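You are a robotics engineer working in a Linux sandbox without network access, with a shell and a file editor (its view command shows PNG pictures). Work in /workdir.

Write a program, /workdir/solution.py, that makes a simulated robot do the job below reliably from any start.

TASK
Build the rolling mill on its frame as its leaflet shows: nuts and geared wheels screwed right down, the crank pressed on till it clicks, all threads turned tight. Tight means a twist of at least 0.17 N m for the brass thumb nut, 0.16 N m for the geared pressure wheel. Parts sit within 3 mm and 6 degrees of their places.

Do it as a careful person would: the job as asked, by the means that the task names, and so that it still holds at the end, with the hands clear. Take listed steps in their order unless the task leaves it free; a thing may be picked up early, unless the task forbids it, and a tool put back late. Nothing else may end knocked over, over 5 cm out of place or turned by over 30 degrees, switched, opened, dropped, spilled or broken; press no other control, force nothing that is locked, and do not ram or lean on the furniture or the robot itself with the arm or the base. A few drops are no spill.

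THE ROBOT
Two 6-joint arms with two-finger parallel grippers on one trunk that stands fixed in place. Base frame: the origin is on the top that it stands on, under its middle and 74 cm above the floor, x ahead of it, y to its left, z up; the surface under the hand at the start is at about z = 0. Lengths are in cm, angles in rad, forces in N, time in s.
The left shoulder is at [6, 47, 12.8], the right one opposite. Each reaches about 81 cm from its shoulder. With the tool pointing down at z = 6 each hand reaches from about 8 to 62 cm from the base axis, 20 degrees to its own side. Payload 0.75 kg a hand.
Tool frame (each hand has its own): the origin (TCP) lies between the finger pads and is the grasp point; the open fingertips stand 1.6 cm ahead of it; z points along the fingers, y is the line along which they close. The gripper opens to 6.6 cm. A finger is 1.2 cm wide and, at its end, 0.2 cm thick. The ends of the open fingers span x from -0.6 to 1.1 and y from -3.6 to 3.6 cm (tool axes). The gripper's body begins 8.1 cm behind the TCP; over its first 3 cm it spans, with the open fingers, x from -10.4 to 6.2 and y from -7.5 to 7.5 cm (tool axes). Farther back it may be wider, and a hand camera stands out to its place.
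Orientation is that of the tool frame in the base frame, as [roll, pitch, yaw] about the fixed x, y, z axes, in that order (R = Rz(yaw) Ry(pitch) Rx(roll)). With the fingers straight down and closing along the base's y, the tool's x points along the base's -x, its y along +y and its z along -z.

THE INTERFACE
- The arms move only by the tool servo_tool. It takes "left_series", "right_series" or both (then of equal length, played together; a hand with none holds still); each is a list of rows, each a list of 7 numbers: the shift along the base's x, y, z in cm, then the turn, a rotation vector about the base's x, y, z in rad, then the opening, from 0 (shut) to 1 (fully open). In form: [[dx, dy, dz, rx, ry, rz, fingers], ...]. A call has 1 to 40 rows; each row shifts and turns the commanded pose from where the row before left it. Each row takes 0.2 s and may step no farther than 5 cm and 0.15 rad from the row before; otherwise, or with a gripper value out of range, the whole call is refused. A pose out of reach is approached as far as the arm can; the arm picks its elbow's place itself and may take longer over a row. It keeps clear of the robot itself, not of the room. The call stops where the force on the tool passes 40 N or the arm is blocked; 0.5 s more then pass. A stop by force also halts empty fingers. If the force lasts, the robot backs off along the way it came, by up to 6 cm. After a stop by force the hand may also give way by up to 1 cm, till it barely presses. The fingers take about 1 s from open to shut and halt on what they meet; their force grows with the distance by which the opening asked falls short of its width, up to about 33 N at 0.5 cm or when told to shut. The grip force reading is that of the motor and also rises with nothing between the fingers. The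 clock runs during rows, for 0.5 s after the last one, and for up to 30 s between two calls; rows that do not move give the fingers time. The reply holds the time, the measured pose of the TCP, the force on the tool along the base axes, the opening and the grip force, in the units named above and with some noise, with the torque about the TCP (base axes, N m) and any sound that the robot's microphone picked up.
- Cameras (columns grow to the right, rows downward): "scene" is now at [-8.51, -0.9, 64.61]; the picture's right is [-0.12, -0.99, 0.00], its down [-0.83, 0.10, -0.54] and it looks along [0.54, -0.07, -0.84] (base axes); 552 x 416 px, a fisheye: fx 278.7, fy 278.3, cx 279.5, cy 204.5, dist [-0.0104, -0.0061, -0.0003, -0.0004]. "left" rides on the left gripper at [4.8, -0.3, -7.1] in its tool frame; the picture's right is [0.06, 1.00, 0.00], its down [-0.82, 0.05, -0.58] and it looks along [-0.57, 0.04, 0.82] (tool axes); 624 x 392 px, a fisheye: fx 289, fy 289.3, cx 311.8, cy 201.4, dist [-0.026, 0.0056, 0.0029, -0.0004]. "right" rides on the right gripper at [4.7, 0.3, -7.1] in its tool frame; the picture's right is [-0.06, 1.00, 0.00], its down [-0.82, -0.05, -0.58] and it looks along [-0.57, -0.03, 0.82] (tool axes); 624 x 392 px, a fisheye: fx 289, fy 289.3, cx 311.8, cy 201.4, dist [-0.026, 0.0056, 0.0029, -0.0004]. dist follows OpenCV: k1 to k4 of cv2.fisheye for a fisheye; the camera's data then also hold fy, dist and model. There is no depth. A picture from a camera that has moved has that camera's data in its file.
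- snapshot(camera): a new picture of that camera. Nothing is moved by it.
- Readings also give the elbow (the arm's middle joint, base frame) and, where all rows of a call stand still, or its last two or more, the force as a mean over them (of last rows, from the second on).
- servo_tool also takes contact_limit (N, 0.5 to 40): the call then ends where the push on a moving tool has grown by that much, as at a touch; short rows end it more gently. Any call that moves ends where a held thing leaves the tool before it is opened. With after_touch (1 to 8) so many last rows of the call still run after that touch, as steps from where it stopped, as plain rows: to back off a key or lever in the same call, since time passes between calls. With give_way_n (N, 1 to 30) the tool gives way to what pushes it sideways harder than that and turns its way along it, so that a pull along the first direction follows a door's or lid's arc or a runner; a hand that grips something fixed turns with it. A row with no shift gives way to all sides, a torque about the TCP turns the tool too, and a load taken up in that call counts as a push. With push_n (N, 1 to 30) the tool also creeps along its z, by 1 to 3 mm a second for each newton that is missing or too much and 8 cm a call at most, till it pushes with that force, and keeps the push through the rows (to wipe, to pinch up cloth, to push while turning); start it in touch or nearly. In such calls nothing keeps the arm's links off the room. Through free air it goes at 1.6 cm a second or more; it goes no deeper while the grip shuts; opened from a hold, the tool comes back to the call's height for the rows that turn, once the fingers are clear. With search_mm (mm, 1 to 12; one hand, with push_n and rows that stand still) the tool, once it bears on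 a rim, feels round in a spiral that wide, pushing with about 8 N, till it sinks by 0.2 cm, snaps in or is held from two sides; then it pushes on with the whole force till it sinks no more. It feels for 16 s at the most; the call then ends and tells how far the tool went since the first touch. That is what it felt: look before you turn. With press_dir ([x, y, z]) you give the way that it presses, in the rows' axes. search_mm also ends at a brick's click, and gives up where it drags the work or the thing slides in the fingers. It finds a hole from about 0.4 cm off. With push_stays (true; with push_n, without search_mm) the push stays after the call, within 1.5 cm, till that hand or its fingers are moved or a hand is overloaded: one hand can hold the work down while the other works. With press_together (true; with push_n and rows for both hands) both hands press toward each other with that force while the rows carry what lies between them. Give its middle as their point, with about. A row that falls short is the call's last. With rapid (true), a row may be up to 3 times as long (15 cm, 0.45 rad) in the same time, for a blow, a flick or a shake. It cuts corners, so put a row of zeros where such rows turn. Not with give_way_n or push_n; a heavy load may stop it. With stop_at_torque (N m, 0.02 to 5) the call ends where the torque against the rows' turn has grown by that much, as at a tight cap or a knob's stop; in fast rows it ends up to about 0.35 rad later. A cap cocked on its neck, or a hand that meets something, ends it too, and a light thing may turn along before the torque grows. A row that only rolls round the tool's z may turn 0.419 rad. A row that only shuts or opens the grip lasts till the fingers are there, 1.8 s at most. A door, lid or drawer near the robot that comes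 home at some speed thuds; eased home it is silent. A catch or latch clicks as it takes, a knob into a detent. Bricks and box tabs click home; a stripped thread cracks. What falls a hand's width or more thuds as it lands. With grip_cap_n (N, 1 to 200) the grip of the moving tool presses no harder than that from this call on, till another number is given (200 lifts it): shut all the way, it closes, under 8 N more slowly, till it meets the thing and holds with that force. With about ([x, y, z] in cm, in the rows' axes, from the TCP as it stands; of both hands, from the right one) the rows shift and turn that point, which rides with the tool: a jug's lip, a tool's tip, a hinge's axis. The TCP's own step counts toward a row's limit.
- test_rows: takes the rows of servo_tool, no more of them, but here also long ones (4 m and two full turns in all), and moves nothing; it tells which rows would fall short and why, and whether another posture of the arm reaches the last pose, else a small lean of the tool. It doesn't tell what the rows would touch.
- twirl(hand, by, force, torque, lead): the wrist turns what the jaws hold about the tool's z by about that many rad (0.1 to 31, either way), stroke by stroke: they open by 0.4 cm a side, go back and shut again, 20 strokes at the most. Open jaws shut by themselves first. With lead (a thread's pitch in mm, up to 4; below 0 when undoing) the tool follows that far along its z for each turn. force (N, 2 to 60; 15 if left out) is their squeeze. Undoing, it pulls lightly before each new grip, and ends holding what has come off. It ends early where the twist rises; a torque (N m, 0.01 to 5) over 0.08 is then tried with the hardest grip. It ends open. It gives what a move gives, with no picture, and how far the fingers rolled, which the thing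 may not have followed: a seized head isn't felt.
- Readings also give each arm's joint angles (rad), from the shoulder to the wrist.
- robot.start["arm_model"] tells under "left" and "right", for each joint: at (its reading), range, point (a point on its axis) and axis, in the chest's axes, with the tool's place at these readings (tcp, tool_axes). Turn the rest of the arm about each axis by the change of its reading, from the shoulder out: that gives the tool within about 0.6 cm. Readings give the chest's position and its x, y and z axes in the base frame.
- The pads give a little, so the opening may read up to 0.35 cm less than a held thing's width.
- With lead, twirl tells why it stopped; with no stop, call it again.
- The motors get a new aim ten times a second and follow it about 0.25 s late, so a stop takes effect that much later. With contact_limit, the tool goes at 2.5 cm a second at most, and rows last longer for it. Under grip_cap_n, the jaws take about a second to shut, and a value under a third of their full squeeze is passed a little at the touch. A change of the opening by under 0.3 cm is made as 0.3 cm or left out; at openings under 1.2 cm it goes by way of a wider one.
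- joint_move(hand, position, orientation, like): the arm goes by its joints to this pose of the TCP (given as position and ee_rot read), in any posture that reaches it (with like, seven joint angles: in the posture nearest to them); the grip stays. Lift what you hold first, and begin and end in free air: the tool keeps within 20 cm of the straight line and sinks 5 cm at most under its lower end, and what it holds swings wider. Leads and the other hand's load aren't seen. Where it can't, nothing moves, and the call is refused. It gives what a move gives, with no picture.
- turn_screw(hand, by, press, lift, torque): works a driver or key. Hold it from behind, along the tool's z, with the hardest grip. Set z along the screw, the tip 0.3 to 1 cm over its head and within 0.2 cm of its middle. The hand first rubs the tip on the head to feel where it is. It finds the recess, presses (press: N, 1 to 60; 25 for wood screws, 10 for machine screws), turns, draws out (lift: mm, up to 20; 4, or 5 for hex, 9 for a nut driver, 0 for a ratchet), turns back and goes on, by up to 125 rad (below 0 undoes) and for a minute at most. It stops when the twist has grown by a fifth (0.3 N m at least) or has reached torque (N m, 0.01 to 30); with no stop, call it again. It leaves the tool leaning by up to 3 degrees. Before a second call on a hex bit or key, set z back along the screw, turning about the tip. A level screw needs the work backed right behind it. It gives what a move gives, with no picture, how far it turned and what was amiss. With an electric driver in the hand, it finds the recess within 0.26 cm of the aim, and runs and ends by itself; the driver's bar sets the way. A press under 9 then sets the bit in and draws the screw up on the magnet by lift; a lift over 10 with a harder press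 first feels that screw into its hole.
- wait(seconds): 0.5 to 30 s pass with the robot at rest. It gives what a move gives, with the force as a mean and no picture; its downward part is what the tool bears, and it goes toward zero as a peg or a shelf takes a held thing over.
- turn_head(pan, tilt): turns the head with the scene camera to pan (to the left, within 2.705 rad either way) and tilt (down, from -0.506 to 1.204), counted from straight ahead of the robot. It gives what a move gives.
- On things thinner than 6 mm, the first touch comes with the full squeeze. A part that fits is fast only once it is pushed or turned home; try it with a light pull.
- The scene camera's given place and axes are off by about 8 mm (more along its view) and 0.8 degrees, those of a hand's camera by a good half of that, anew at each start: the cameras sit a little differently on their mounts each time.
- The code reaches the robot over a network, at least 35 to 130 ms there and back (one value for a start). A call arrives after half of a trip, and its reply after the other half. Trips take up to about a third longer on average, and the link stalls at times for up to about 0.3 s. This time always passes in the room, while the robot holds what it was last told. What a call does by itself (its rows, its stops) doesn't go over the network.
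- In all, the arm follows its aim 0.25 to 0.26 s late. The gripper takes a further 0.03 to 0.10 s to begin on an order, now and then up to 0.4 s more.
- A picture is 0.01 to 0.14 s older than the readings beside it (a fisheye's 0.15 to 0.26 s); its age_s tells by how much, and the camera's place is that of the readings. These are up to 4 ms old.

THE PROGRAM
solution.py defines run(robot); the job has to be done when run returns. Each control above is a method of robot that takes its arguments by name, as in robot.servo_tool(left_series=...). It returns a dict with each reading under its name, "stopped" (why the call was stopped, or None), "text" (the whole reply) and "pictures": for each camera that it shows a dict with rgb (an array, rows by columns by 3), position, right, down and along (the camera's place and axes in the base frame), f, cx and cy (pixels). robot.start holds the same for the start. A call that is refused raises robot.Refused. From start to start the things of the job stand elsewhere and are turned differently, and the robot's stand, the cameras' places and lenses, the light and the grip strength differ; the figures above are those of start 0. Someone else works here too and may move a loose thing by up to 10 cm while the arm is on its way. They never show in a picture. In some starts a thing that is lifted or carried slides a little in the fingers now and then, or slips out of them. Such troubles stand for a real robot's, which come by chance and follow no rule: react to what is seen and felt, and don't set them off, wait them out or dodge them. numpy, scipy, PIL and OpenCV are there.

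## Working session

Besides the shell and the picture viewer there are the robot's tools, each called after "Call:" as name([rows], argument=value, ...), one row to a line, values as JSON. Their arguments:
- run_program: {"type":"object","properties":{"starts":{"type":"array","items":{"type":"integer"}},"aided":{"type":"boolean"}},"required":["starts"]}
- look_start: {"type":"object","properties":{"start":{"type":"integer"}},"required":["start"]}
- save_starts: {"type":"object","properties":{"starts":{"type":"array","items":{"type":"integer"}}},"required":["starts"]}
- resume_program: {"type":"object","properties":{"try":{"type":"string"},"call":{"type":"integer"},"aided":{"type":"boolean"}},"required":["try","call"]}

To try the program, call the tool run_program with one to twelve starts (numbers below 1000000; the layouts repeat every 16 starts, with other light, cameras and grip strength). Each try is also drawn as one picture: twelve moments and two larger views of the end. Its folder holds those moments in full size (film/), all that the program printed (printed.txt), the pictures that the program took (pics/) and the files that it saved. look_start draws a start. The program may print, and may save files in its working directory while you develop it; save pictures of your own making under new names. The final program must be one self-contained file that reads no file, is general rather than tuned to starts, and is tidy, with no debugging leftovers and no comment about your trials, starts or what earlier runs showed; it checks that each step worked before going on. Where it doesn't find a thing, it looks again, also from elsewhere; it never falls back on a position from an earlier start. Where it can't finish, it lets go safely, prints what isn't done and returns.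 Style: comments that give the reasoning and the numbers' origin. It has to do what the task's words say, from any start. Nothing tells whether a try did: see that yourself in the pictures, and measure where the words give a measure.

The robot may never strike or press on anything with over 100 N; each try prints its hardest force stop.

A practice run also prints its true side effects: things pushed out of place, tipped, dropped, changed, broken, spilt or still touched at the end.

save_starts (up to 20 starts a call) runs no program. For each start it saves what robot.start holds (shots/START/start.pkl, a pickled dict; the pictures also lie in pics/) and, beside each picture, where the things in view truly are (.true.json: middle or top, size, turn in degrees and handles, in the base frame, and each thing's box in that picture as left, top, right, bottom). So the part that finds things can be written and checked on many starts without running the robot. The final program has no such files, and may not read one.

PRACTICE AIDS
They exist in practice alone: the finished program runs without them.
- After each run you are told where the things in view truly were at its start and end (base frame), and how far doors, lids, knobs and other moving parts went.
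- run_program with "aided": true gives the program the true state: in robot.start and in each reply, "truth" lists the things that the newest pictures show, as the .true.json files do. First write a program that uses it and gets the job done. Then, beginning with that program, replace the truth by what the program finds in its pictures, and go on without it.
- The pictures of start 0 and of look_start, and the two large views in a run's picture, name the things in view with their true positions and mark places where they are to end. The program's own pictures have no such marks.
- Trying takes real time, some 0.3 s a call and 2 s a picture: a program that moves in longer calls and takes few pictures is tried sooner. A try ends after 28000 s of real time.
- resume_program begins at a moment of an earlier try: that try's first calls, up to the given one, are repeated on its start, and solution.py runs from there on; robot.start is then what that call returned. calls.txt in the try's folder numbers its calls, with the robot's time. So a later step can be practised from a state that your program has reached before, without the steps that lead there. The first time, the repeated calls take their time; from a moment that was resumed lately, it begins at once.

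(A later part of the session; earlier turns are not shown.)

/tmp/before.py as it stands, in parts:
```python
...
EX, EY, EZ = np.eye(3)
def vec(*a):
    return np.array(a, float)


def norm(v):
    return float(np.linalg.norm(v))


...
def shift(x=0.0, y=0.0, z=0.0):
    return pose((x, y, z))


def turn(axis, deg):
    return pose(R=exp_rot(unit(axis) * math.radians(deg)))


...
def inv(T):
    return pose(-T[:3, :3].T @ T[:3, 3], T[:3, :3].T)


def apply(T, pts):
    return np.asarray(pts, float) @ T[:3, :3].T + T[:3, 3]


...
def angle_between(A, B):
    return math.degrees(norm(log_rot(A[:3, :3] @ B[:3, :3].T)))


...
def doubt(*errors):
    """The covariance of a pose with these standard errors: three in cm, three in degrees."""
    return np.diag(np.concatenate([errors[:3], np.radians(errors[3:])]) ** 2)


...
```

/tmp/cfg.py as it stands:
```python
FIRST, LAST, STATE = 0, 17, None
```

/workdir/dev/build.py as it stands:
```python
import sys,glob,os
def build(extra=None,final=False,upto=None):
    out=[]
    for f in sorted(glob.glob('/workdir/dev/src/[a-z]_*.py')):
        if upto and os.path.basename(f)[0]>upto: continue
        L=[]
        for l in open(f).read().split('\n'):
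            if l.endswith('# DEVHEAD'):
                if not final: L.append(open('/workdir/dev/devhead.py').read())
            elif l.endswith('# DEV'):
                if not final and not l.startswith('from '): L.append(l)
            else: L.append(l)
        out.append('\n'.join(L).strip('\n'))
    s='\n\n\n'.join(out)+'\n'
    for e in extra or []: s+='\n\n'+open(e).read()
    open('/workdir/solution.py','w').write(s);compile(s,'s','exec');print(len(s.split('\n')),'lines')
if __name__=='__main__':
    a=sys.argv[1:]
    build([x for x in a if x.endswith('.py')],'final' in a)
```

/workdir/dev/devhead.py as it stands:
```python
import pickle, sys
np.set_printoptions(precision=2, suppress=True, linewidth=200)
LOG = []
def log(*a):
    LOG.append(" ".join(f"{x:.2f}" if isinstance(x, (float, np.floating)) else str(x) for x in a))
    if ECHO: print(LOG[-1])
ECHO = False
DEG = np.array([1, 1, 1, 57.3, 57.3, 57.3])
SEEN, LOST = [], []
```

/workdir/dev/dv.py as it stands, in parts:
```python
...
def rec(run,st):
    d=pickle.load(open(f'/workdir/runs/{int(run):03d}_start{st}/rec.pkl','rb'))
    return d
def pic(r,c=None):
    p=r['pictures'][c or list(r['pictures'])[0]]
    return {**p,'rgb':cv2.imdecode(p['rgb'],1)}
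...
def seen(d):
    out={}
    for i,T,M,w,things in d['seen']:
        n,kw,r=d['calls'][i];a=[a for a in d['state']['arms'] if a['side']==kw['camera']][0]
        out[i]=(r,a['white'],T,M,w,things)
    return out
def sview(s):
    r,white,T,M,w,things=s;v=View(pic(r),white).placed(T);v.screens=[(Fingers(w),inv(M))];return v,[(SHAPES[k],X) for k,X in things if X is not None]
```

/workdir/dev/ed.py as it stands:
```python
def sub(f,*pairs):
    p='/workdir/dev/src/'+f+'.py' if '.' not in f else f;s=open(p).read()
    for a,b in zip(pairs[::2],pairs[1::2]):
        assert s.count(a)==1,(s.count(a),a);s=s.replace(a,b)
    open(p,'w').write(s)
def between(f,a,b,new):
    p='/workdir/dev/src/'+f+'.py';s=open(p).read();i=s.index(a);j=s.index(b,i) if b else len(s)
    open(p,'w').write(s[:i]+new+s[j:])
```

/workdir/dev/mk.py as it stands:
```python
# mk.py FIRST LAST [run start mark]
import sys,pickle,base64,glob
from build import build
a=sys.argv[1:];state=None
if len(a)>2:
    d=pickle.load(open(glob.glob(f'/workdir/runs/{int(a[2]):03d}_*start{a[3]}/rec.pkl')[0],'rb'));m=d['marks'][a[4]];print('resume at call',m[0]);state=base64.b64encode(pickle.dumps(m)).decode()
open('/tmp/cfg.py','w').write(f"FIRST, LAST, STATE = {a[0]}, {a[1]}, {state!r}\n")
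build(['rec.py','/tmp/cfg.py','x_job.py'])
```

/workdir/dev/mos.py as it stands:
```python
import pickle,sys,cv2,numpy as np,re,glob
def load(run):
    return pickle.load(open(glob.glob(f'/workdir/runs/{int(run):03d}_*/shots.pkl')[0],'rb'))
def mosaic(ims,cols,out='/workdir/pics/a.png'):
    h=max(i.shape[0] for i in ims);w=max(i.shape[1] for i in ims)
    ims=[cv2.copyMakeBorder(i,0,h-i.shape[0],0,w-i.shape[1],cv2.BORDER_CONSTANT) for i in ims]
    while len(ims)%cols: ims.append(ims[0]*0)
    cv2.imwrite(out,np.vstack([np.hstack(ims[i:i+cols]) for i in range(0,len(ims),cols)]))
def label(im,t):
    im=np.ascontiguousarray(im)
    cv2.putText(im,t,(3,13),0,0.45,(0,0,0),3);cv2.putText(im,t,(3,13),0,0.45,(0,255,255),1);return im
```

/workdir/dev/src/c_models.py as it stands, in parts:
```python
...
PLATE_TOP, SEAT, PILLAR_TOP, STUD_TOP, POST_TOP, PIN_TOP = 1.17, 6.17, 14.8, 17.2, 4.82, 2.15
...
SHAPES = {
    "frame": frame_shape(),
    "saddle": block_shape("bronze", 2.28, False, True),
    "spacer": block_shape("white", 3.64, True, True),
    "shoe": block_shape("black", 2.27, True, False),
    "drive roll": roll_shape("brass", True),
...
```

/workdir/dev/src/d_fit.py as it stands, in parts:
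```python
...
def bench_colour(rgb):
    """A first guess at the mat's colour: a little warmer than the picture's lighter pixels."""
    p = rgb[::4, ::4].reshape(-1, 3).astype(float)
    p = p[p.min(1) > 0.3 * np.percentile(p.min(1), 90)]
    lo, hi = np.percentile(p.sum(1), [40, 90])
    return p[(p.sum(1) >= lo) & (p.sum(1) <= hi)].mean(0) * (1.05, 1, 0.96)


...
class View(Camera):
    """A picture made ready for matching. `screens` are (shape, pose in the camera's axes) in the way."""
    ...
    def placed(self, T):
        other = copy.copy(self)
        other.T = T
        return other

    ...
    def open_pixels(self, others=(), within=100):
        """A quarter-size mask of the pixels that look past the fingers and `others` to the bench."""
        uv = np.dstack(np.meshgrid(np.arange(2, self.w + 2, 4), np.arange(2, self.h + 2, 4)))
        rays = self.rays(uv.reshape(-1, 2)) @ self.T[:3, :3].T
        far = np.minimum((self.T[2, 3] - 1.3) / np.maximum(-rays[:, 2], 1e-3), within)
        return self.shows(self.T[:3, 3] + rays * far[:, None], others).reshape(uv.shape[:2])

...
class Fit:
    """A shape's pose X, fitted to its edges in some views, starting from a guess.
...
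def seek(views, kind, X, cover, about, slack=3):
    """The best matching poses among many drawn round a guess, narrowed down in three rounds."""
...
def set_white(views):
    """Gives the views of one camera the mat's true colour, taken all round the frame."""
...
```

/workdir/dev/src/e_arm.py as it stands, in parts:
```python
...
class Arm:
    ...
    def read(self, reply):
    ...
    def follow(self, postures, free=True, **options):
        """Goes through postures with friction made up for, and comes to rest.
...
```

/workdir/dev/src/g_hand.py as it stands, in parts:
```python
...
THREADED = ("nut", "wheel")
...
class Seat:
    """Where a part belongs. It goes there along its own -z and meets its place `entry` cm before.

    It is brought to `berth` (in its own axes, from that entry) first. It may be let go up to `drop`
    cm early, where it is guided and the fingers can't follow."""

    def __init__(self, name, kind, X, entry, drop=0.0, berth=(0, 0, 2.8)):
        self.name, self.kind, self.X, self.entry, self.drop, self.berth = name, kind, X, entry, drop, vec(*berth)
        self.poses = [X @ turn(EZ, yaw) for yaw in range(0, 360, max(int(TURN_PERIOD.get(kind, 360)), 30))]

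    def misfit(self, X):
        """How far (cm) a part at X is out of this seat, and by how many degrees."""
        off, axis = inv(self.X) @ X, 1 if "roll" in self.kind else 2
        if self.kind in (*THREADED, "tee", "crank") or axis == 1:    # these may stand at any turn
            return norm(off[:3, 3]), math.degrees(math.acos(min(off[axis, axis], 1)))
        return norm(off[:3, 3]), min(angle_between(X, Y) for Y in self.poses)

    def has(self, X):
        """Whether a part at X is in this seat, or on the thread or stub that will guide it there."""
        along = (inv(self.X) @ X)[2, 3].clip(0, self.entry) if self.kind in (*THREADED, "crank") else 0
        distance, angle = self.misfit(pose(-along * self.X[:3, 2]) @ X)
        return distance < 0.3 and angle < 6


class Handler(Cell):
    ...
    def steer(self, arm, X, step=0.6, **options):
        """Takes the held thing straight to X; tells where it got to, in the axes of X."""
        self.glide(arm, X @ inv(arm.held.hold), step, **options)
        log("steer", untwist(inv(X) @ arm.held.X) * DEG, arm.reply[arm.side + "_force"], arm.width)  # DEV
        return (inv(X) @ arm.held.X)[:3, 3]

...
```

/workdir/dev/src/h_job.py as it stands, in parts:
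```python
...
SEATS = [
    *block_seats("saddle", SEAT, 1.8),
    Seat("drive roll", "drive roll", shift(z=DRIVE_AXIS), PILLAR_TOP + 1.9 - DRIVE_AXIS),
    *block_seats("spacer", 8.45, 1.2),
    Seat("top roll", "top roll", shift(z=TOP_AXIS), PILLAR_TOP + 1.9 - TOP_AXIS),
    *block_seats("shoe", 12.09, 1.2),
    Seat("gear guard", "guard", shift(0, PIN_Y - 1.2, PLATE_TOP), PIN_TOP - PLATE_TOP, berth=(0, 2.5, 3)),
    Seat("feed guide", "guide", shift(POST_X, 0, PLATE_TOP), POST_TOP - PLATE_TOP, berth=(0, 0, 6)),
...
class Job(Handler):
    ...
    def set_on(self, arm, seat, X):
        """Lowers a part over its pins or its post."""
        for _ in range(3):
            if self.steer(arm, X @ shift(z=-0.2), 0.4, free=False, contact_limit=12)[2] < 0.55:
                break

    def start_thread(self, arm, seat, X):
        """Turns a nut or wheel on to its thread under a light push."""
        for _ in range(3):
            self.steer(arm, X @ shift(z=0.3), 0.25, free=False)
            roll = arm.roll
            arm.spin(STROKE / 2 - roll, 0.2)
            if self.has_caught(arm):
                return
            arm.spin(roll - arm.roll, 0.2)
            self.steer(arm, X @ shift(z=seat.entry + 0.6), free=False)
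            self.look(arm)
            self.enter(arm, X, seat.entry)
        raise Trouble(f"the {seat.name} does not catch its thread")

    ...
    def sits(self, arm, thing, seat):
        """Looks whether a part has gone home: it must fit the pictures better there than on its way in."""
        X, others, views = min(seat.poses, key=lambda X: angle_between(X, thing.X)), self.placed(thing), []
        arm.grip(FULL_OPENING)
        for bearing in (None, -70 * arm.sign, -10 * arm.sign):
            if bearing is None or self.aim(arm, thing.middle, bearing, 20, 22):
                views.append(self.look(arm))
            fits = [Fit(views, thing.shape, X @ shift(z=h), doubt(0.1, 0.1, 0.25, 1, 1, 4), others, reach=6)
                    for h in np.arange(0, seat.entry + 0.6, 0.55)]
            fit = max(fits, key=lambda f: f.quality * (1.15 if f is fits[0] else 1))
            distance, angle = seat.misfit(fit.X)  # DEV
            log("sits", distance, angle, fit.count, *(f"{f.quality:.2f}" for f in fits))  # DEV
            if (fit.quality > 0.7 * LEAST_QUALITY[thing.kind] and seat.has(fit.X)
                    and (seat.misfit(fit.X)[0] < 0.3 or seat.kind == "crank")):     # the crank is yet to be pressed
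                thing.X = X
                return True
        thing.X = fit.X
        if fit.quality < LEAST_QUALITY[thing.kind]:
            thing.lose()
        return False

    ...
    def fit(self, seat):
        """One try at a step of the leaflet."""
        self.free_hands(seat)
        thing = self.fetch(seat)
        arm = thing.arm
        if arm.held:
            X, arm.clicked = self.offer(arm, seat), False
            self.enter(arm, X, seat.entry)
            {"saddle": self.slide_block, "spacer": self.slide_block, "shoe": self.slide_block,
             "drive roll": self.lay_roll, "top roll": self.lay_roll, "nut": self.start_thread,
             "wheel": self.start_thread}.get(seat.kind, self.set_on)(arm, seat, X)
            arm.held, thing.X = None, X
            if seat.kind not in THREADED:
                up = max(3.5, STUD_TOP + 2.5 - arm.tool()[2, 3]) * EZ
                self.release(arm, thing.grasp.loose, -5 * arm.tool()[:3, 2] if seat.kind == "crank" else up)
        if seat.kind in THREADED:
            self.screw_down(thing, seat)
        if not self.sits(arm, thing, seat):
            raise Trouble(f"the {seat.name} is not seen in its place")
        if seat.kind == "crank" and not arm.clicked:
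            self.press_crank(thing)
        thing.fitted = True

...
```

Call:
run_program(starts=[102,103,104,105,106,107,108,110], aided=false)

```text
start 102: the program ran to its end; ended at 1412 s after 802 calls; force stops 0; side effects: none; picture: runs/029_start102/film.png
truly, at the start (base frame, cm): bronze bearing saddle middle [37.7, 21.0, 1.2], turned 32.0 degrees; bronze bearing saddle middle [30.8, 38.9, 1.2], turned -122.0 degrees; long drive roll middle [18.8, 21.9, 2.8], turned 15.0 degrees; white bearing spacer middle [4.9, 13.3, 1.8], turned -177.0 degrees; white bearing spacer middle [47.8, 37.5, 1.8], turned 44.0 degrees; short top roll middle [25.0, 24.5, 2.8], turned 15.0 degrees; black bearing shoe middle [48.3, 28.3, 1.2], turned 75.0 degrees; black bearing shoe middle [41.7, 9.2, 1.2], turned 26.0 degrees; mill bridge middle [26.3, -16.7, 2.4], turned -18.0 degrees; pinion tee handle middle [46.1, -20.3, 6.5], turned 95.0 degrees; gear guard middle [-0.2, -17.3, 6.7], turned 148.0 degrees; feed guide middle [37.7, -13.6, 4.8], turned -89.0 degrees; brass thumb nut middle [17.4, -0.3, 0.7], turned 109.0 degrees; geared pressure wheel middle [46.3, -2.2, 3.0], turned 2.0 degrees; brass thumb nut middle [13.3, -23.3, 0.7], turned -91.0 degrees; geared pressure wheel middle [48.0, -30.7, 3.0], turned 60.0 degrees
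truly, at the end (base frame, cm): long drive roll middle [32.0, 2.9, 8.5], turned 0.0 degrees; white bearing spacer middle [32.0, -1.1, 10.3], turned 91.0 degrees; short top roll middle [32.0, 3.7, 12.1], turned 0.0 degrees; black bearing shoe middle [32.0, -1.1, 13.3], turned -90.0 degrees; mill bridge middle [32.0, 3.0, 17.4], turned 90.0 degrees; pinion tee handle middle [32.0, 3.0, 19.9], turned 90.0 degrees; gear guard middle [32.0, 10.6, 8.1], turned -90.0 degrees; feed guide middle [27.4, 3.1, 6.0], turned -89.0 degrees; brass thumb nut middle [29.3, 7.1, 16.9], turned 148.0 degrees; geared pressure wheel middle [32.0, -1.1, 17.5], turned 29.0 degrees; brass thumb nut middle [34.7, -1.1, 16.9], turned -118.0 degrees; geared pressure wheel middle [32.0, 7.1, 17.5], turned 120.0 degrees; mill crank middle [32.0, -5.3, 5.7], turned 180.0 degrees; small acrylic sign middle [28.7, -43.5, 3.5], turned -90.0 degrees; stepped plywood cheek middle [39.0, -40.5, 10.9], turned -90.0 degrees; blue painted spool middle [20.0, -39.3, 2.2], turned 90.0 degrees
feed guide: the guide slipped out of the fingers
The mill is built.

start 103: the program ran to its end; ended at 1435 s after 868 calls; force stops 0; side effects: none; picture: runs/029_start103/film.png
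truly, at the start (base frame, cm): bronze bearing saddle middle [46.3, 3.3, 1.2], turned 164.0 degrees; bronze bearing saddle middle [46.0, 16.6, 1.2], turned 0.0 degrees; long drive roll middle [26.8, 16.7, 2.8], turned -28.0 degrees; white bearing spacer middle [44.7, -6.5, 1.8], turned 36.0 degrees; white bearing spacer middle [31.4, 29.0, 1.8], turned 74.0 degrees; short top roll middle [33.0, 14.4, 2.8], turned -28.0 degrees; black bearing shoe middle [40.6, 23.7, 1.2], turned -6.0 degrees; black bearing shoe middle [38.0, 34.2, 1.2], turned 156.0 degrees; mill bridge middle [27.7, -25.8, 2.4], turned -105.0 degrees; pinion tee handle middle [46.0, -24.5, 6.5], turned 89.0 degrees; gear guard middle [38.5, -22.7, 6.7], turned -90.0 degrees; feed guide middle [38.8, -16.0, 4.8], turned 97.0 degrees; brass thumb nut middle [11.5, -19.0, 0.7], turned -53.0 degrees; geared pressure wheel middle [46.1, -17.5, 3.5], turned 89.0 degrees; brass thumb nut middle [3.0, -14.4, 0.7], turned -151.0 degrees; geared pressure wheel middle [53.7, -43.2, 3.0], turned -19.0 degrees
truly, at the end (base frame, cm): bronze bearing saddle middle [32.0, -2.8, 7.4], turned -90.0 degrees; long drive roll middle [32.0, -7.0, 8.5], turned 0.0 degrees; white bearing spacer middle [32.0, -2.8, 10.3], turned -90.0 degrees; short top roll middle [32.0, -6.1, 12.1], turned 0.0 degrees; black bearing shoe middle [32.0, -11.1, 13.3], turned -90.0 degrees; mill bridge middle [32.0, -7.1, 17.4], turned -90.0 degrees; pinion tee handle middle [32.0, -7.0, 19.9], turned 90.0 degrees; gear guard middle [31.9, 0.7, 7.9], turned -90.0 degrees; feed guide middle [27.4, -7.0, 6.0], turned -90.0 degrees; brass thumb nut middle [29.3, -2.9, 16.9], turned -106.0 degrees; geared pressure wheel middle [32.0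, -11.2, 17.5], turned 63.0 degrees; geared pressure wheel middle [32.0, -3.0, 17.5], turned -8.0 degrees; mill crank middle [32.2, -15.3, 5.7], turned 0.0 degrees; white painted spool middle [20.0, -43.5, 2.2], turned 90.0 degrees; brass finial middle [29.0, -43.5, 1.1], turned 90.0 degrees; stepped plywood cheek middle [39.0, -50.5, 10.9], turned -90.0 degrees
crank side nut: the nut is not where it was
crank: the crank has not clicked
The mill is built.

start 104: the program ran to its end; ended at 1513 s after 878 calls; force stops 0; side effects: none; picture: runs/029_start104/film.png
truly, at the start (base frame, cm): bronze bearing saddle middle [33.3, 28.8, 1.2], turned 0.0 degrees; bronze bearing saddle middle [57.5, 25.8, 1.2], turned -24.0 degrees; long drive roll middle [14.6, 14.4, 2.8], turned -39.0 degrees; white bearing spacer middle [43.8, 26.4, 1.8], turned -153.0 degrees; white bearing spacer middle [39.5, 17.5, 1.8], turned 27.0 degrees; short top roll middle [20.3, 11.0, 2.8], turned -39.0 degrees; black bearing shoe middle [43.0, 10.7, 1.2], turned 24.0 degrees; black bearing shoe middle [47.1, -1.9, 1.2], turned 171.0 degrees; mill bridge middle [30.2, -28.2, 2.4], turned -74.0 degrees; pinion tee handle middle [46.5, -27.5, 6.5], turned 90.0 degrees; gear guard middle [18.5, -10.2, 6.7], turned 19.0 degrees; feed guide middle [41.4, -42.7, 4.8], turned -24.0 degrees; brass thumb nut middle [15.4, -16.9, 0.7], turned 74.0 degrees; geared pressure wheel middle [46.3, -12.0, 3.0], turned -75.0 degrees; brass thumb nut middle [7.1, -15.7, 0.7], turned 54.0 degrees; geared pressure wheel middle [55.7, -37.1, 3.0], turned 130.0 degrees
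truly, at the end (base frame, cm): long drive roll middle [32.0, -7.1, 8.5], turned 0.0 degrees; white bearing spacer middle [32.0, -11.2, 10.3], turned -90.0 degrees; short top roll middle [32.0, -6.2, 12.1], turned 0.0 degrees; black bearing shoe middle [32.0, -11.1, 13.3], turned -90.0 degrees; black bearing shoe middle [32.0, -2.9, 13.3], turned 89.0 degrees; mill bridge middle [32.0, -7.1, 17.4], turned -90.0 degrees; pinion tee handle middle [32.1, -7.1, 19.9], turned 90.0 degrees; gear guard middle [31.9, 0.8, 7.9], turned -90.0 degrees; feed guide middle [27.4, -7.0, 6.0], turned -90.0 degrees; brass thumb nut middle [29.3, -2.9, 16.9], turned 57.0 degrees; geared pressure wheel middle [32.0, -11.2, 17.5], turned -57.0 degrees; geared pressure wheel middle [32.0, -3.0, 17.5], turned -167.0 degrees; mill crank middle [32.1, -15.3, 5.7], turned 0.0 degrees; white painted spool middle [20.0, -43.5, 2.2], turned 90.0 degrees; brass finial middle [29.0, -43.5, 1.1], turned 90.0 degrees; stepped plywood cheek middle [39.0, -50.5, 10.9], turned -90.0 degrees
gear guard: the guard slipped out of the fingers
The mill is built.

start 105: the program ran to its end; ended at 1278 s after 765 calls; force stops 0; side effects: none; picture: runs/029_start105/film.png
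truly, at the start (base frame, cm): bronze bearing saddle middle [54.1, 34.9, 1.2], turned -71.0 degrees; bronze bearing saddle middle [11.1, 12.7, 1.2], turned 26.0 degrees; long drive roll middle [16.1, 25.9, 2.8], turned 32.0 degrees; white bearing spacer middle [47.7, 25.6, 1.8], turned 152.0 degrees; white bearing spacer middle [46.2, -0.4, 1.8], turned -84.0 degrees; short top roll middle [21.2, 30.3, 2.8], turned 32.0 degrees; black bearing shoe middle [44.4, 13.2, 1.2], turned 11.0 degrees; black bearing shoe middle [43.9, 6.1, 1.2], turned 107.0 degrees; mill bridge middle [27.5, -14.1, 2.4], turned 174.0 degrees; pinion tee handle middle [46.8, -14.7, 6.5], turned 83.0 degrees; gear guard middle [20.0, 5.6, 6.7], turned 43.0 degrees; feed guide middle [22.6, -25.2, 4.8], turned -31.0 degrees; brass thumb nut middle [20.9, -0.9, 0.7], turned 155.0 degrees; geared pressure wheel middle [47.6, -7.8, 3.5], turned 83.0 degrees; brass thumb nut middle [5.5, -8.6, 0.7], turned -60.0 degrees; geared pressure wheel middle [46.9, -31.4, 3.0], turned -37.0 degrees
truly, at the end (base frame, cm): long drive roll middle [32.0, 2.9, 8.5], turned 0.0 degrees; white bearing spacer middle [32.0, -1.2, 10.3], turned -90.0 degrees; short top roll middle [32.0, 3.6, 12.1], turned 180.0 degrees; black bearing shoe middle [32.0, 7.2, 13.3], turned 90.0 degrees; black bearing shoe middle [32.0, -1.2, 13.3], turned 90.0 degrees; mill bridge middle [32.0, 3.0, 17.4], turned -90.0 degrees; pinion tee handle middle [32.0, 3.0, 19.9], turned 90.0 degrees; gear guard middle [31.9, 10.8, 7.9], turned -91.0 degrees; feed guide middle [27.3, 3.1, 6.0], turned -90.0 degrees; brass thumb nut middle [29.3, 7.1, 16.9], turned -106.0 degrees; geared pressure wheel middle [32.0, -1.1, 17.5],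 turned 61.0 degrees; brass thumb nut middle [34.7, -1.1, 16.9], turned 18.0 degrees; geared pressure wheel middle [32.0, 7.1, 17.5], turned -8.0 degrees; mill crank middle [32.0, -5.3, 5.7], turned 0.0 degrees; small acrylic sign middle [28.7, -43.5, 3.5], turned -90.0 degrees; stepped plywood cheek middle [39.0, -40.5, 10.9], turned -90.0 degrees
The mill is built.

start 106: the program ran to its end; ended at 1362 s after 808 calls; force stops 0; side effects: none; picture: runs/029_start106/film.png
truly, at the start (base frame, cm): bronze bearing saddle middle [12.2, 16.5, 1.2], turned 1.0 degrees; bronze bearing saddle middle [4.2, 32.2, 1.2], turned -115.0 degrees; long drive roll middle [31.4, 33.7, 2.8], turned 8.0 degrees; white bearing spacer middle [17.6, 21.5, 1.8], turned 15.0 degrees; white bearing spacer middle [23.1, 34.4, 1.8], turned -147.0 degrees; short top roll middle [37.8, 35.6, 2.8], turned 8.0 degrees; black bearing shoe middle [46.1, 22.2, 1.2], turned 62.0 degrees; black bearing shoe middle [45.1, 39.9, 1.2], turned 143.0 degrees; mill bridge middle [30.7, -6.2, 2.4], turned -96.0 degrees; pinion tee handle middle [45.8, -6.3, 6.5], turned 93.0 degrees; gear guard middle [45.9, 9.8, 6.7], turned 159.0 degrees; feed guide middle [11.9, -9.0, 4.8], turned 63.0 degrees; brass thumb nut middle [17.7, 4.9, 0.7], turned 106.0 degrees; geared pressure wheel middle [45.4, 0.7, 3.5], turned 93.0 degrees; brass thumb nut middle [8.0, 2.6, 0.7], turned 43.0 degrees; geared pressure wheel middle [45.4, -21.5, 3.0], turned -110.0 degrees
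truly, at the end (base frame, cm): long drive roll middle [32.1, 12.9, 8.5], turned 0.0 degrees; white bearing spacer middle [32.0, 17.2, 10.3], turned 90.0 degrees; white bearing spacer middle [32.0, 8.9, 10.3], turned -90.0 degrees; short top roll middle [32.0, 13.9, 12.1], turned 0.0 degrees; black bearing shoe middle [32.0, 17.1, 13.3], turned 90.0 degrees; black bearing shoe middle [32.0, 8.8, 13.3], turned -90.0 degrees; mill bridge middle [32.0, 13.1, 17.4], turned -90.0 degrees; pinion tee handle middle [32.0, 13.0, 19.9], turned 89.0 degrees; gear guard middle [32.1, 20.7, 7.9], turned -90.0 degrees; feed guide middle [27.4, 13.0, 6.0], turned -90.0 degrees; brass thumb nut middle [29.3, 17.1, 16.9], turned 80.0 degrees; geared pressure wheel middle [32.0, 9.0, 17.5], turned 129.0 degrees; geared pressure wheel middle [32.0, 17.2, 17.5], turned -87.0 degrees; mill crank middle [31.9, 4.7, 5.7], turned -180.0 degrees; small acrylic sign middle [28.7, -33.5, 3.5], turned -90.0 degrees; stepped plywood cheek middle [39.0, -36.5, 10.9], turned -90.0 degrees
crank side shoe: the shoe slipped out of the fingers
The mill is built.

start 107: the program ran to its end; ended at 1239 s after 740 calls; force stops 0; side effects: none; picture: runs/029_start107/film.png
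truly, at the start (base frame, cm): bronze bearing saddle middle [10.8, 21.9, 1.2], turned -142.0 degrees; bronze bearing saddle middle [46.0, 6.6, 1.2], turned -170.0 degrees; long drive roll middle [24.4, 24.8, 2.8], turned 4.0 degrees; white bearing spacer middle [34.3, 42.0, 1.8], turned -86.0 degrees; white bearing spacer middle [51.2, 32.9, 1.8], turned -14.0 degrees; short top roll middle [31.0, 26.2, 2.8], turned 4.0 degrees; black bearing shoe middle [42.6, 29.1, 1.2], turned -73.0 degrees; black bearing shoe middle [10.3, 28.6, 1.2], turned -62.0 degrees; mill bridge middle [12.1, 6.5, 2.4], turned 80.0 degrees; pinion tee handle middle [44.7, -18.5, 6.5], turned 100.0 degrees; gear guard middle [45.8, 15.4, 6.7], turned 116.0 degrees; feed guide middle [9.3, -5.8, 4.8], turned 43.0 degrees; brass thumb nut middle [18.0, -11.2, 0.7], turned 113.0 degrees; geared pressure wheel middle [43.5, -11.6, 3.5], turned 100.0 degrees; brass thumb nut middle [26.7, -18.8, 0.7], turned 70.0 degrees; geared pressure wheel middle [45.0, -28.7, 3.0], turned -131.0 degrees
truly, at the end (base frame, cm): long drive roll middle [32.0, 2.9, 8.5], turned 0.0 degrees; white bearing spacer middle [32.0, -1.1, 10.3], turned 90.0 degrees; short top roll middle [32.1, 3.8, 12.1], turned 0.0 degrees; black bearing shoe middle [32.0, 7.1, 13.3], turned -90.0 degrees; black bearing shoe middle [32.0, -1.1, 13.3], turned 91.0 degrees; mill bridge middle [32.0, 3.0, 17.4], turned 90.0 degrees; pinion tee handle middle [32.0, 3.1, 19.9], turned 90.0 degrees; gear guard middle [32.0, 10.8, 7.9], turned -90.0 degrees; feed guide middle [27.3, 3.0, 6.0], turned -90.0 degrees; brass thumb nut middle [29.3, 7.1, 16.9], turned 118.0 degrees; geared pressure wheel middle [32.0, -1.1, 17.5],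 turned 63.0 degrees; brass thumb nut middle [34.7, -1.1, 16.9], turned 60.0 degrees; geared pressure wheel middle [32.0, 7.1, 17.5], turned -118.0 degrees; mill crank middle [32.0, -5.3, 5.7], turned -180.0 degrees; small acrylic sign middle [28.7, -43.5, 3.5], turned -90.0 degrees; stepped plywood cheek middle [39.0, -40.5, 10.9], turned -90.0 degrees
The mill is built.

start 108: the program ran to its end; ended at 1357 s after 807 calls; force stops 0; side effects: none; picture: runs/029_start108/film.png
truly, at the start (base frame, cm): bronze bearing saddle middle [50.7, 27.3, 1.2], turned -174.0 degrees; bronze bearing saddle middle [34.9, 29.4, 1.2], turned -57.0 degrees; long drive roll middle [17.9, 17.5, 2.8], turned 1.0 degrees; white bearing spacer middle [18.7, -4.5, 1.8], turned -30.0 degrees; white bearing spacer middle [45.9, -1.0, 1.8], turned -146.0 degrees; short top roll middle [24.5, 18.6, 2.8], turned 1.0 degrees; black bearing shoe middle [20.9, -17.3, 1.2], turned -71.0 degrees; black bearing shoe middle [32.8, 22.5, 1.2], turned 134.0 degrees; mill bridge middle [7.4, -27.0, 2.4], turned -83.0 degrees; pinion tee handle middle [46.2, -21.9, 6.5], turned 82.0 degrees; gear guard middle [30.8, -23.7, 6.7], turned 128.0 degrees; feed guide middle [10.3, -10.6, 4.8], turned 56.0 degrees; brass thumb nut middle [20.7, -22.4, 0.7], turned -68.0 degrees; geared pressure wheel middle [45.3, -11.1, 3.0], turned -52.0 degrees; brass thumb nut middle [15.7, -27.4, 0.7], turned 60.0 degrees; geared pressure wheel middle [45.1, -33.7, 3.0], turned 66.0 degrees
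truly, at the end (base frame, cm): bronze bearing saddle middle [32.0, -2.8, 7.4], turned 90.0 degrees; long drive roll middle [32.0, -7.0, 8.5], turned 0.0 degrees; white bearing spacer middle [32.0, -2.8, 10.3], turned -90.0 degrees; short top roll middle [32.0, -6.1, 12.1], turned 0.0 degrees; black bearing shoe middle [32.0, -11.0, 13.3], turned -90.0 degrees; mill bridge middle [32.0, -7.0, 17.4], turned -90.0 degrees; pinion tee handle middle [32.1, -7.0, 19.9], turned 90.0 degrees; gear guard middle [32.0, 0.7, 7.9], turned -90.0 degrees; feed guide middle [27.4, -7.0, 6.0], turned -90.0 degrees; brass thumb nut middle [29.3, -2.9, 16.9], turned -91.0 degrees; geared pressure wheel middle [32.0, -11.1, 17.5], turned -84.0 degrees; brass thumb nut middle [34.7, -11.1, 16.9], turned 41.0 degrees; geared pressure wheel middle [32.0, -2.9, 17.5], turned 46.0 degrees; mill crank middle [32.1, -15.3, 5.7], turned 1.0 degrees; white painted spool middle [20.0, -43.5, 2.2], turned 90.0 degrees; brass finial middle [29.0, -43.5, 1.1], turned 90.0 degrees
crank side saddle: the saddle is not where it was
The mill is built.

start 110: the program ran to its end; ended at 1239 s after 766 calls; force stops 0; side effects: none; picture: runs/029_start110/film.png
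truly, at the start (base frame, cm): bronze bearing saddle middle [47.5, 26.6, 1.2], turned -69.0 degrees; bronze bearing saddle middle [56.7, 51.8, 1.2], turned -78.0 degrees; long drive roll middle [23.6, 50.3, 2.8], turned -8.0 degrees; white bearing spacer middle [40.2, 50.8, 1.8], turned -24.0 degrees; white bearing spacer middle [41.1, 31.8, 1.8], turned 166.0 degrees; short top roll middle [30.2, 50.3, 2.8], turned -8.0 degrees; black bearing shoe middle [43.2, 43.0, 1.2], turned -152.0 degrees; black bearing shoe middle [3.4, 32.6, 1.2], turned -115.0 degrees; mill bridge middle [4.7, 20.0, 2.4], turned -66.0 degrees; pinion tee handle middle [46.7, -0.3, 6.5], turned 91.0 degrees; gear guard middle [37.7, 4.8, 6.7], turned -161.0 degrees; feed guide middle [25.2, -4.8, 4.8], turned 152.0 degrees; brass thumb nut middle [16.3, 19.5, 0.7], turned 22.0 degrees; geared pressure wheel middle [44.6, 15.3, 3.0], turned 132.0 degrees; brass thumb nut middle [19.1, 7.9, 0.7], turned 53.0 degrees; geared pressure wheel middle [50.4, -8.5, 3.0], turned -78.0 degrees
truly, at the end (base frame, cm): bronze bearing saddle middle [32.0, 27.2, 7.4], turned -90.0 degrees; bronze bearing saddle middle [32.0, 18.8, 7.4], turned -90.0 degrees; long drive roll middle [32.0, 22.9, 8.5], turned 0.0 degrees; white bearing spacer middle [32.0, 27.2, 10.3], turned -90.0 degrees; white bearing spacer middle [32.0, 18.9, 10.3], turned -90.0 degrees; short top roll middle [32.0, 23.8, 12.1], turned 0.0 degrees; black bearing shoe middle [32.0, 27.1, 13.3], turned -91.0 degrees; black bearing shoe middle [32.0, 18.9, 13.3], turned 89.0 degrees; mill bridge middle [32.0, 23.1, 17.4], turned -90.0 degrees; pinion tee handle middle [31.9, 23.1, 19.9], turned 90.0 degrees; gear guard middle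 [32.0, 30.8, 7.9], turned -90.0 degrees; feed guide middle [27.4, 23.0, 6.0], turned -91.0 degrees; geared pressure wheel middle [31.9, 27.2, 17.5], turned 118.0 degrees; brass thumb nut middle [29.3, 27.1, 16.9], turned 60.0 degrees; geared pressure wheel middle [32.0, 19.0, 17.5], turned -27.0 degrees; mill crank middle [32.0, 14.7, 5.7], turned 180.0 degrees
The mill is built.
```

```bash
cd /workdir/runs/029_start102; ls; ls film | tail -5; ls pics | grep -c png; ls pics | grep png | sed -n '60,100p' | tr '\n' ' '; sed -n '1,3p;255,262p' calls.txt | cut -c1-200
```

```text
calls.txt
film
film.png
pics
printed.txt
solution.py
07_712s.png
08_876s.png
09_1027s.png
10_1267s.png
11_1412s.png
146
244_left.png 250_left.png 252_left.png 254_left.png 266_left.png 268_left.png 270_left.png 278_left.png 280_left.png 282_left.png 294_left.png 297_right.png 299_right.png 305_right.png 307_right.png 309_right.png 314_right.png 320_right.png 330_right.png 332_right.png 335_right.png 341_right.png 343_right.png 345_right.png 348_right.png 350_right.png 355_right.png 357_right.png 359_right.png 361_right.png 371_right.png 373_right.png 375_right.png 380_right.png 382_right.png 385_right.png 390_right.png 401_right.png 405_left.png 407_left.png 412_left.png 1 4.0 s servo_tool
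2 8.0 s servo_tool
3 8.2 s snapshot
255 421.5 s servo_tool
256 421.6 s snapshot
257 426.6 s servo_tool
258 432.4 s servo_tool
259 432.5 s snapshot
260 435.1 s servo_tool
261 435.2 s snapshot
262 437.4 s servo_tool
```

```bash
cd /workdir/runs/029_start102; python - <<'E'
import cv2,numpy as np
ims=[]
for n in ('345','350','355','357','359','361'):
    im=cv2.imread(f'pics/{n}_right.png')[::-1,::-1].copy();cv2.putText(im,n,(5,20),0,.7,(0,255,255),2);ims.append(im)
cv2.imwrite('/workdir/pics/a.png',np.vstack([np.hstack(ims[i:i+2]) for i in (0,2,4)]))
E
```

```text
(no output)
```

View /workdir/pics/a.png

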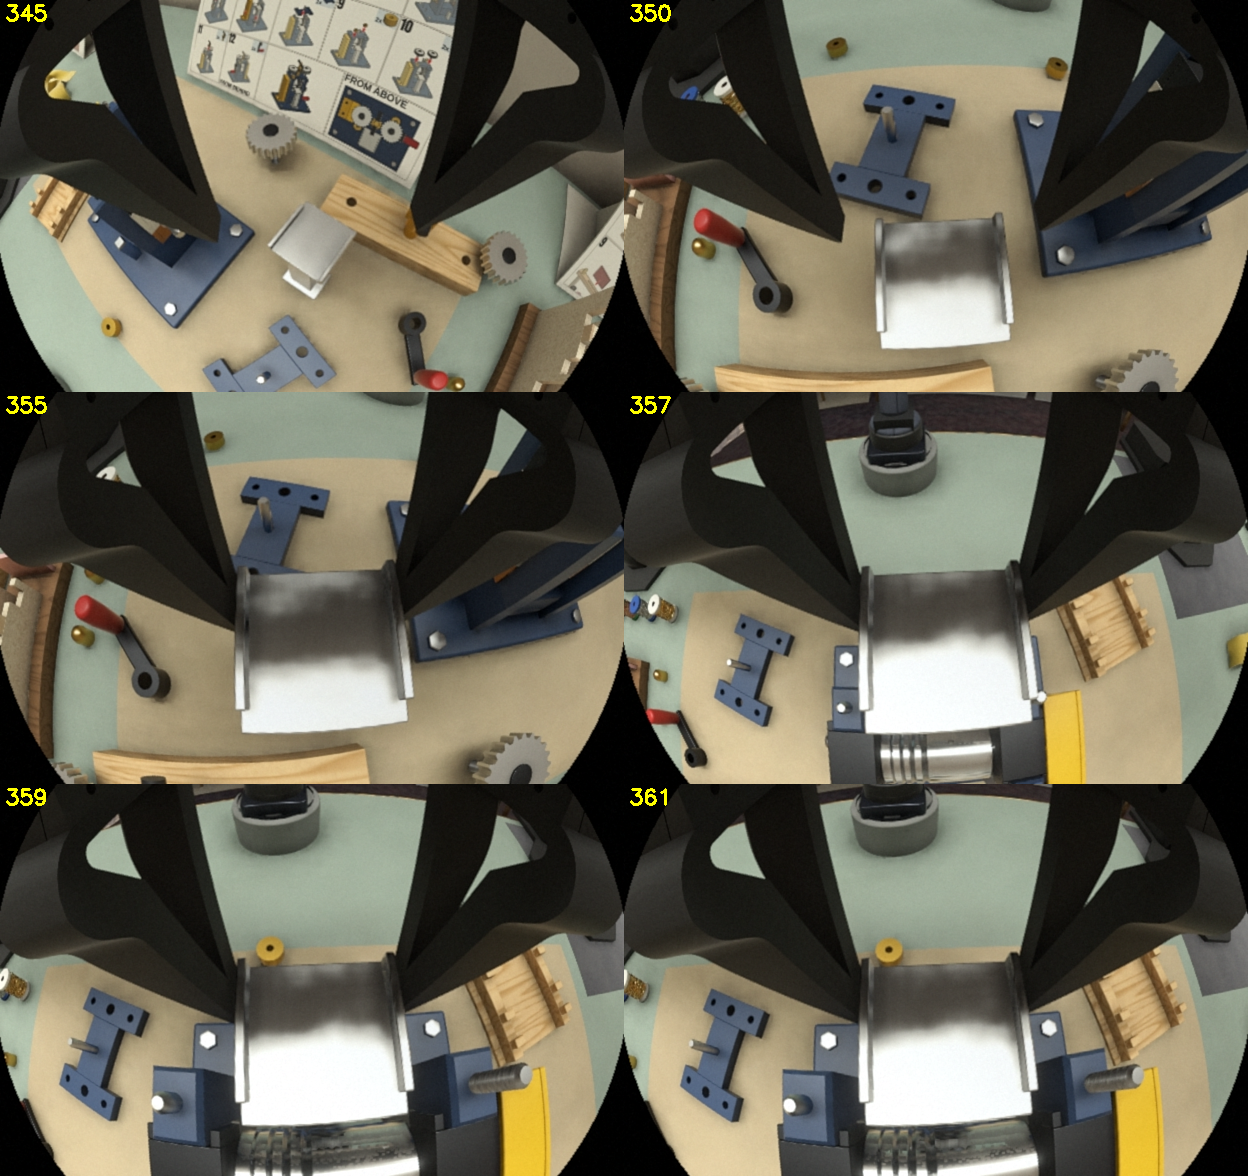

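```bash
cd /workdir/dev; python - <<'E'
import glob,re,math
o=[]
for f in sorted(glob.glob('/workdir/runs/02[678]_start*/log.txt')):
    L=[l for l in open(f).read().split('\n') if l.startswith(('steer','sits','====='))];name=''
    for a,b in zip(L,L[1:]):
        if a.startswith('====='): name=a
        if 'guard' in name and a.startswith('steer') and b.startswith('sits'):
            v=list(map(float,re.findall(r'-?\d+\.\d*',a)));o.append(f"top{v[1]-13.2*math.radians(v[3]):+.2f} z{v[2]-.2:+.2f} f{v[8]:.0f};")
print(' '.join(o))
import cv2,numpy as np
a=cv2.imread('/workdir/runs/029_start102/pics/357_right.png')[::-1,::-1][270:392,360:500]
b=cv2.imread('/workdir/runs/029_start102/pics/359_right.png')[::-1,::-1][270:392,430:570]
cv2.imwrite('/workdir/pics/a.png',cv2.resize(np.hstack([a,b]),None,fx=3.5,fy=3.5,interpolation=cv2.INTER_CUBIC))
E
```

```text
top+0.14 z+0.00 f6; top+0.04 z-0.03 f7; top+0.03 z+0.02 f7; top+0.08 z-0.04 f4; top+0.12 z-0.03 f4; top-0.00 z-0.01 f4; top+0.02 z+0.04 f6; top+0.07 z+0.12 f0; top+0.07 z+0.00 f7; top+0.04 z-0.03 f7; top-0.03 z-0.01 f10; top+0.09 z+0.32 f2; top+0.07 z+0.12 f1; top+0.08 z-0.03 f7; top-0.04 z+0.00 f3; top+0.31 z+0.04 f5; top+0.02 z-0.01 f0; top-0.01 z-0.03 f6; top-0.04 z+0.01 f2; top+0.21 z+0.05 f7; top-0.10 z-0.02 f4; top+0.07 z+0.01 f6;
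```

View /workdir/pics/a.png

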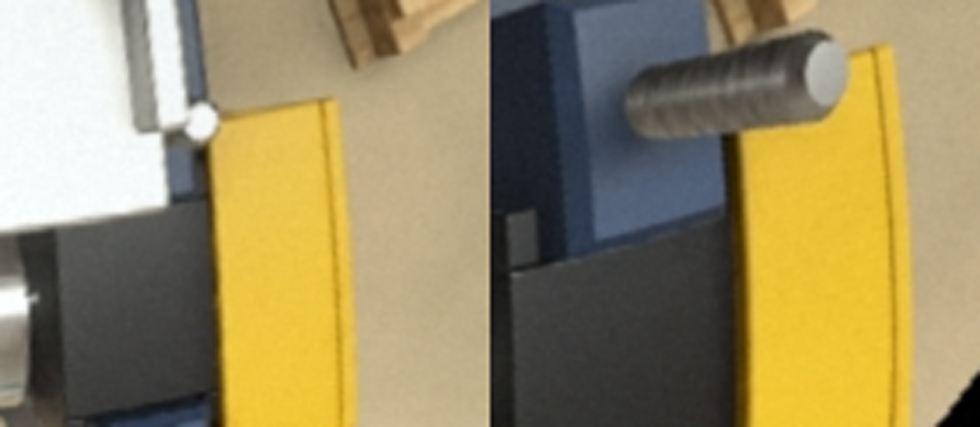

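```bash
cd /workdir/dev; cat > t61.py <<'E'
from dv import *
import json
seat=SEATS[8];ROOF=vec(0,-2.2,13.3)
def check(v,others):
    fits=[Fit([v],SHAPES['guard'],seat.X@shift(z=h),doubt(0.1,0.1,0.25,1,1,4),others,reach=6) for h in np.arange(0,seat.entry+0.6,0.55)]
    f=max(fits,key=lambda f:f.quality*(1.15 if f is fits[0] else 1));off=inv(seat.X)@f.X
    return f"foot {norm(off[:3,3]):.2f} roof {apply(off,ROOF)-ROOF} {norm(apply(off,ROOF)-ROOF):.2f} q{f.quality:.2f}"
for run,st in [(28,s) for s in (4,5,12,13,15,19,20,21)]+[(27,s) for s in (2,6,7,8,9,10,11,14)]:
    d=rec(run,st);S=seen(d);i=max(k for k in S if k<=d['marks']['feed guide'][0]);v,items=sview(S[i]);others=[o for o in items if o[0] is not SHAPES['guard']]
    print(run,st,check(v,others))
    if st==6: keep=(v,[o for o in others if norm(o[1][:2,3])<6],pic(S[i][0]))
v6,others,p6=keep
for n in (320,330):
    f=f'/workdir/runs/029_start102/pics/{n}_right';p={**json.load(open(f+'.json')),'rgb':cv2.imread(f+'.png')[:,:,::-1]}
    v=View(p,bench_colour(p['rgb']));v.screens=v6.screens;v.T=shift(-32,-3)@v.T;c=doubt(1.5,1.5,1.5,4,4,4)
    X=seek([(v,v.open_pixels())],'frame',np.eye(4),c,v.T)[0];v=v.placed(inv(X)@v.T);set_white([v])
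    g=Fit([v],SHAPES['frame'],np.eye(4),c,others[1:],v.T,reach=9);print(n,g.edges,check(v.placed(inv(g.X)@v.T),others))
E
python t61.py 2>&1 | tail -22
```

```text
28 4 foot 0.12 roof [ 0.01 -0.08 -0.05] 0.09 q0.69
28 5 foot 0.07 roof [-0.    0.05  0.02] 0.06 q0.47
28 12 foot 0.11 roof [-0.07 -0.11 -0.08] 0.15 q0.62
28 13 foot 0.08 roof [-0.07  0.11 -0.01] 0.13 q0.51
28 15 foot 0.10 roof [0.11 0.13 0.06] 0.18 q0.55
28 19 foot 0.07 roof [ 0.01 -0.11 -0.06] 0.12 q0.66
28 20 foot 0.18 roof [ 0.07 -0.11 -0.06] 0.14 q0.64
28 21 foot 0.10 roof [-0.05  0.14  0.03] 0.15 q0.43
27 2 foot 0.03 roof [-0.   -0.01 -0.03] 0.03 q0.66
27 6 foot 0.12 roof [ 0.06 -0.05  0.03] 0.09 q0.63
27 7 foot 0.04 roof [ 0.05  0.01 -0.01] 0.05 q0.67
27 8 foot 0.10 roof [-0.06 -0.03 -0.06] 0.09 q0.62
27 9 foot 0.06 roof [-0.06  0.02 -0.03] 0.07 q0.68
27 10 foot 0.04 roof [ 0.01  0.   -0.03] 0.03 q0.63
27 11 foot 0.05 roof [-0.02 -0.03 -0.02] 0.04 q0.60
27 14 foot 0.04 roof [ 0.01  0.03 -0.04] 0.05 q0.64
320 0.1683744528543107 foot 0.99 roof [0.13 0.06 1.  ] 1.01 q0.02
330 0.17355460026546896 foot 0.27 roof [0.09 0.16 0.3 ] 0.35 q0.02
```

```bash
cd /workdir/runs/029_start102; python - <<'E'
import cv2,numpy as np,json
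ims=[]
for n in ('307','309','314','320','330','332'):
    im=cv2.imread(f'pics/{n}_right.png')[::-1,::-1].copy();cv2.putText(im,n,(5,20),0,.7,(0,255,255),2);ims.append(im)
cv2.imwrite('/workdir/pics/a.png',cv2.resize(np.vstack([np.hstack(ims[i:i+3]) for i in (0,3)]),None,fx=.55,fy=.55,interpolation=cv2.INTER_AREA))
print(json.load(open('pics/330_right.json')))
E
```

```text
{'position': [31.5, 2.12, 24.5], 'right': [-0.9989, 0.0458, 0.011], 'down': [0.0322, 0.4931, 0.8694], 'along': [0.0344, 0.8688, -0.494], 'f': 289.0, 'cx': 311.8, 'cy': 201.4, 'fy': 289.3, 'dist': [-0.026, 0.0056, 0.0029, -0.0004], 'model': 'fisheye', 'age_s': 0.224}
```

View /workdir/pics/a.png

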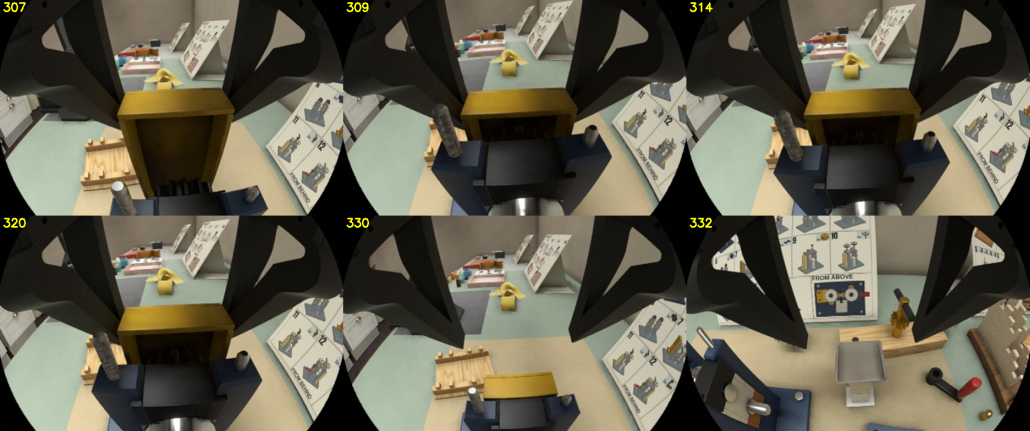

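```bash
cd /workdir/dev; sed -i 's/^for run,st in .*/for run,st in [(27,6)]:/; s/for n in (320,330)/for n in (330,)/; s/v.T=shift(-32,-3)@v.T;c=doubt(1.5,1.5,1.5,4,4,4)/v.T=v6.T;c=doubt(.5,.5,.5,1,1,1)/' t61.py; python t61.py 2>&1 | tail -3
```

```text
27 6 foot 0.12 roof [ 0.06 -0.05  0.03] 0.09 q0.63
330 0.06094440549328682 foot 1.31 roof [ 0.   -0.11  1.24] 1.25 q0.03
```

```bash
cd /workdir/dev; cat > e45.py <<'E'
from ed import *
sub('g_hand','''        if self.kind in (*THREADED, "tee", "crank") or axis == 1:    # these may stand at any turn
            return norm(off[:3, 3]), math.degrees(math.acos(min(off[axis, axis], 1)))
        return norm(off[:3, 3]), min(angle_between(X, Y) for Y in self.poses)
''','''        distance = norm(apply(off, self.gauge) - self.gauge)
        if self.kind in (*THREADED, "tee", "crank") or axis == 1:    # these may stand at any turn
            return distance, math.degrees(math.acos(min(off[axis, axis], 1)))
        return distance, min(angle_between(X, Y) for Y in self.poses)
''','''    cm early, where it is guided and the fingers can't follow."""

    def __init__(self, name, kind, X, entry, drop=0.0, berth=(0, 0, 2.8)):
''','''    cm early, where it is guided and the fingers can't follow. It sits when its point `gauge` is
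    within `limit` cm of its place (the task allows 0.3 cm and 6 degrees)."""

    def __init__(self, name, kind, X, entry, drop=0.0, berth=(0, 0, 2.8), gauge=(0, 0, 0), limit=0.3):
''','''        self.poses = [X @ turn(EZ, yaw) for''','''        self.gauge, self.limit = vec(*gauge), limit
        self.poses = [X @ turn(EZ, yaw) for''','return distance < 0.3 and angle < 6','return distance < self.limit and angle < 6')
sub('h_job','''PIN_TOP - PLATE_TOP, berth=(0, 2.5, 3)),''','''PIN_TOP - PLATE_TOP, berth=(0, 2.5, 3),
         gauge=(0, -2.2, 13.3), limit=0.24),    # its roof's edge: 0.3 cm off if that rests on the shoe''',
'''    def start_thread(self''','''    def set_guard(self, arm, seat, X):
        """Lowers the guard leaning outward, for its roof passes the shoe with under 2 mm to spare."""
        X = X @ turn(EX, -2)
        if TEST: X = X @ turn(EX, TEST.pop())  # DEV
        self.steer(arm, X @ shift(z=0.35), 0.25, free=False)
        self.set_on(arm, seat, X)

    def start_thread(self''','''"top roll": self.lay_roll, "nut": self.start_thread,
             "wheel"''','''"top roll": self.lay_roll, "guard": self.set_guard,
             "nut": self.start_thread, "wheel"''','seat.misfit(fit.X)[0] < 0.3 or seat.kind == "crank")):     # the crank is yet to be pressed','seat.misfit(fit.X)[0] < seat.limit or seat.kind == "crank")):  # which is yet to be pressed')
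E
python e45.py; echo "TEST = [4]" >> devhead.py; python mk.py 8 9 27 6 "gear guard"; python - <<'E'
import pickle
for r,s in ((28,20),(28,12),(28,15),(27,14)): print(r,s,pickle.load(open(f'/workdir/runs/0{r}_start{s}/rec.pkl','rb'))['marks']['gear guard'][0])
E
```

```text
resume at call 266
2311 lines
28 20 281
28 12 494
28 15 313
27 14 246
```

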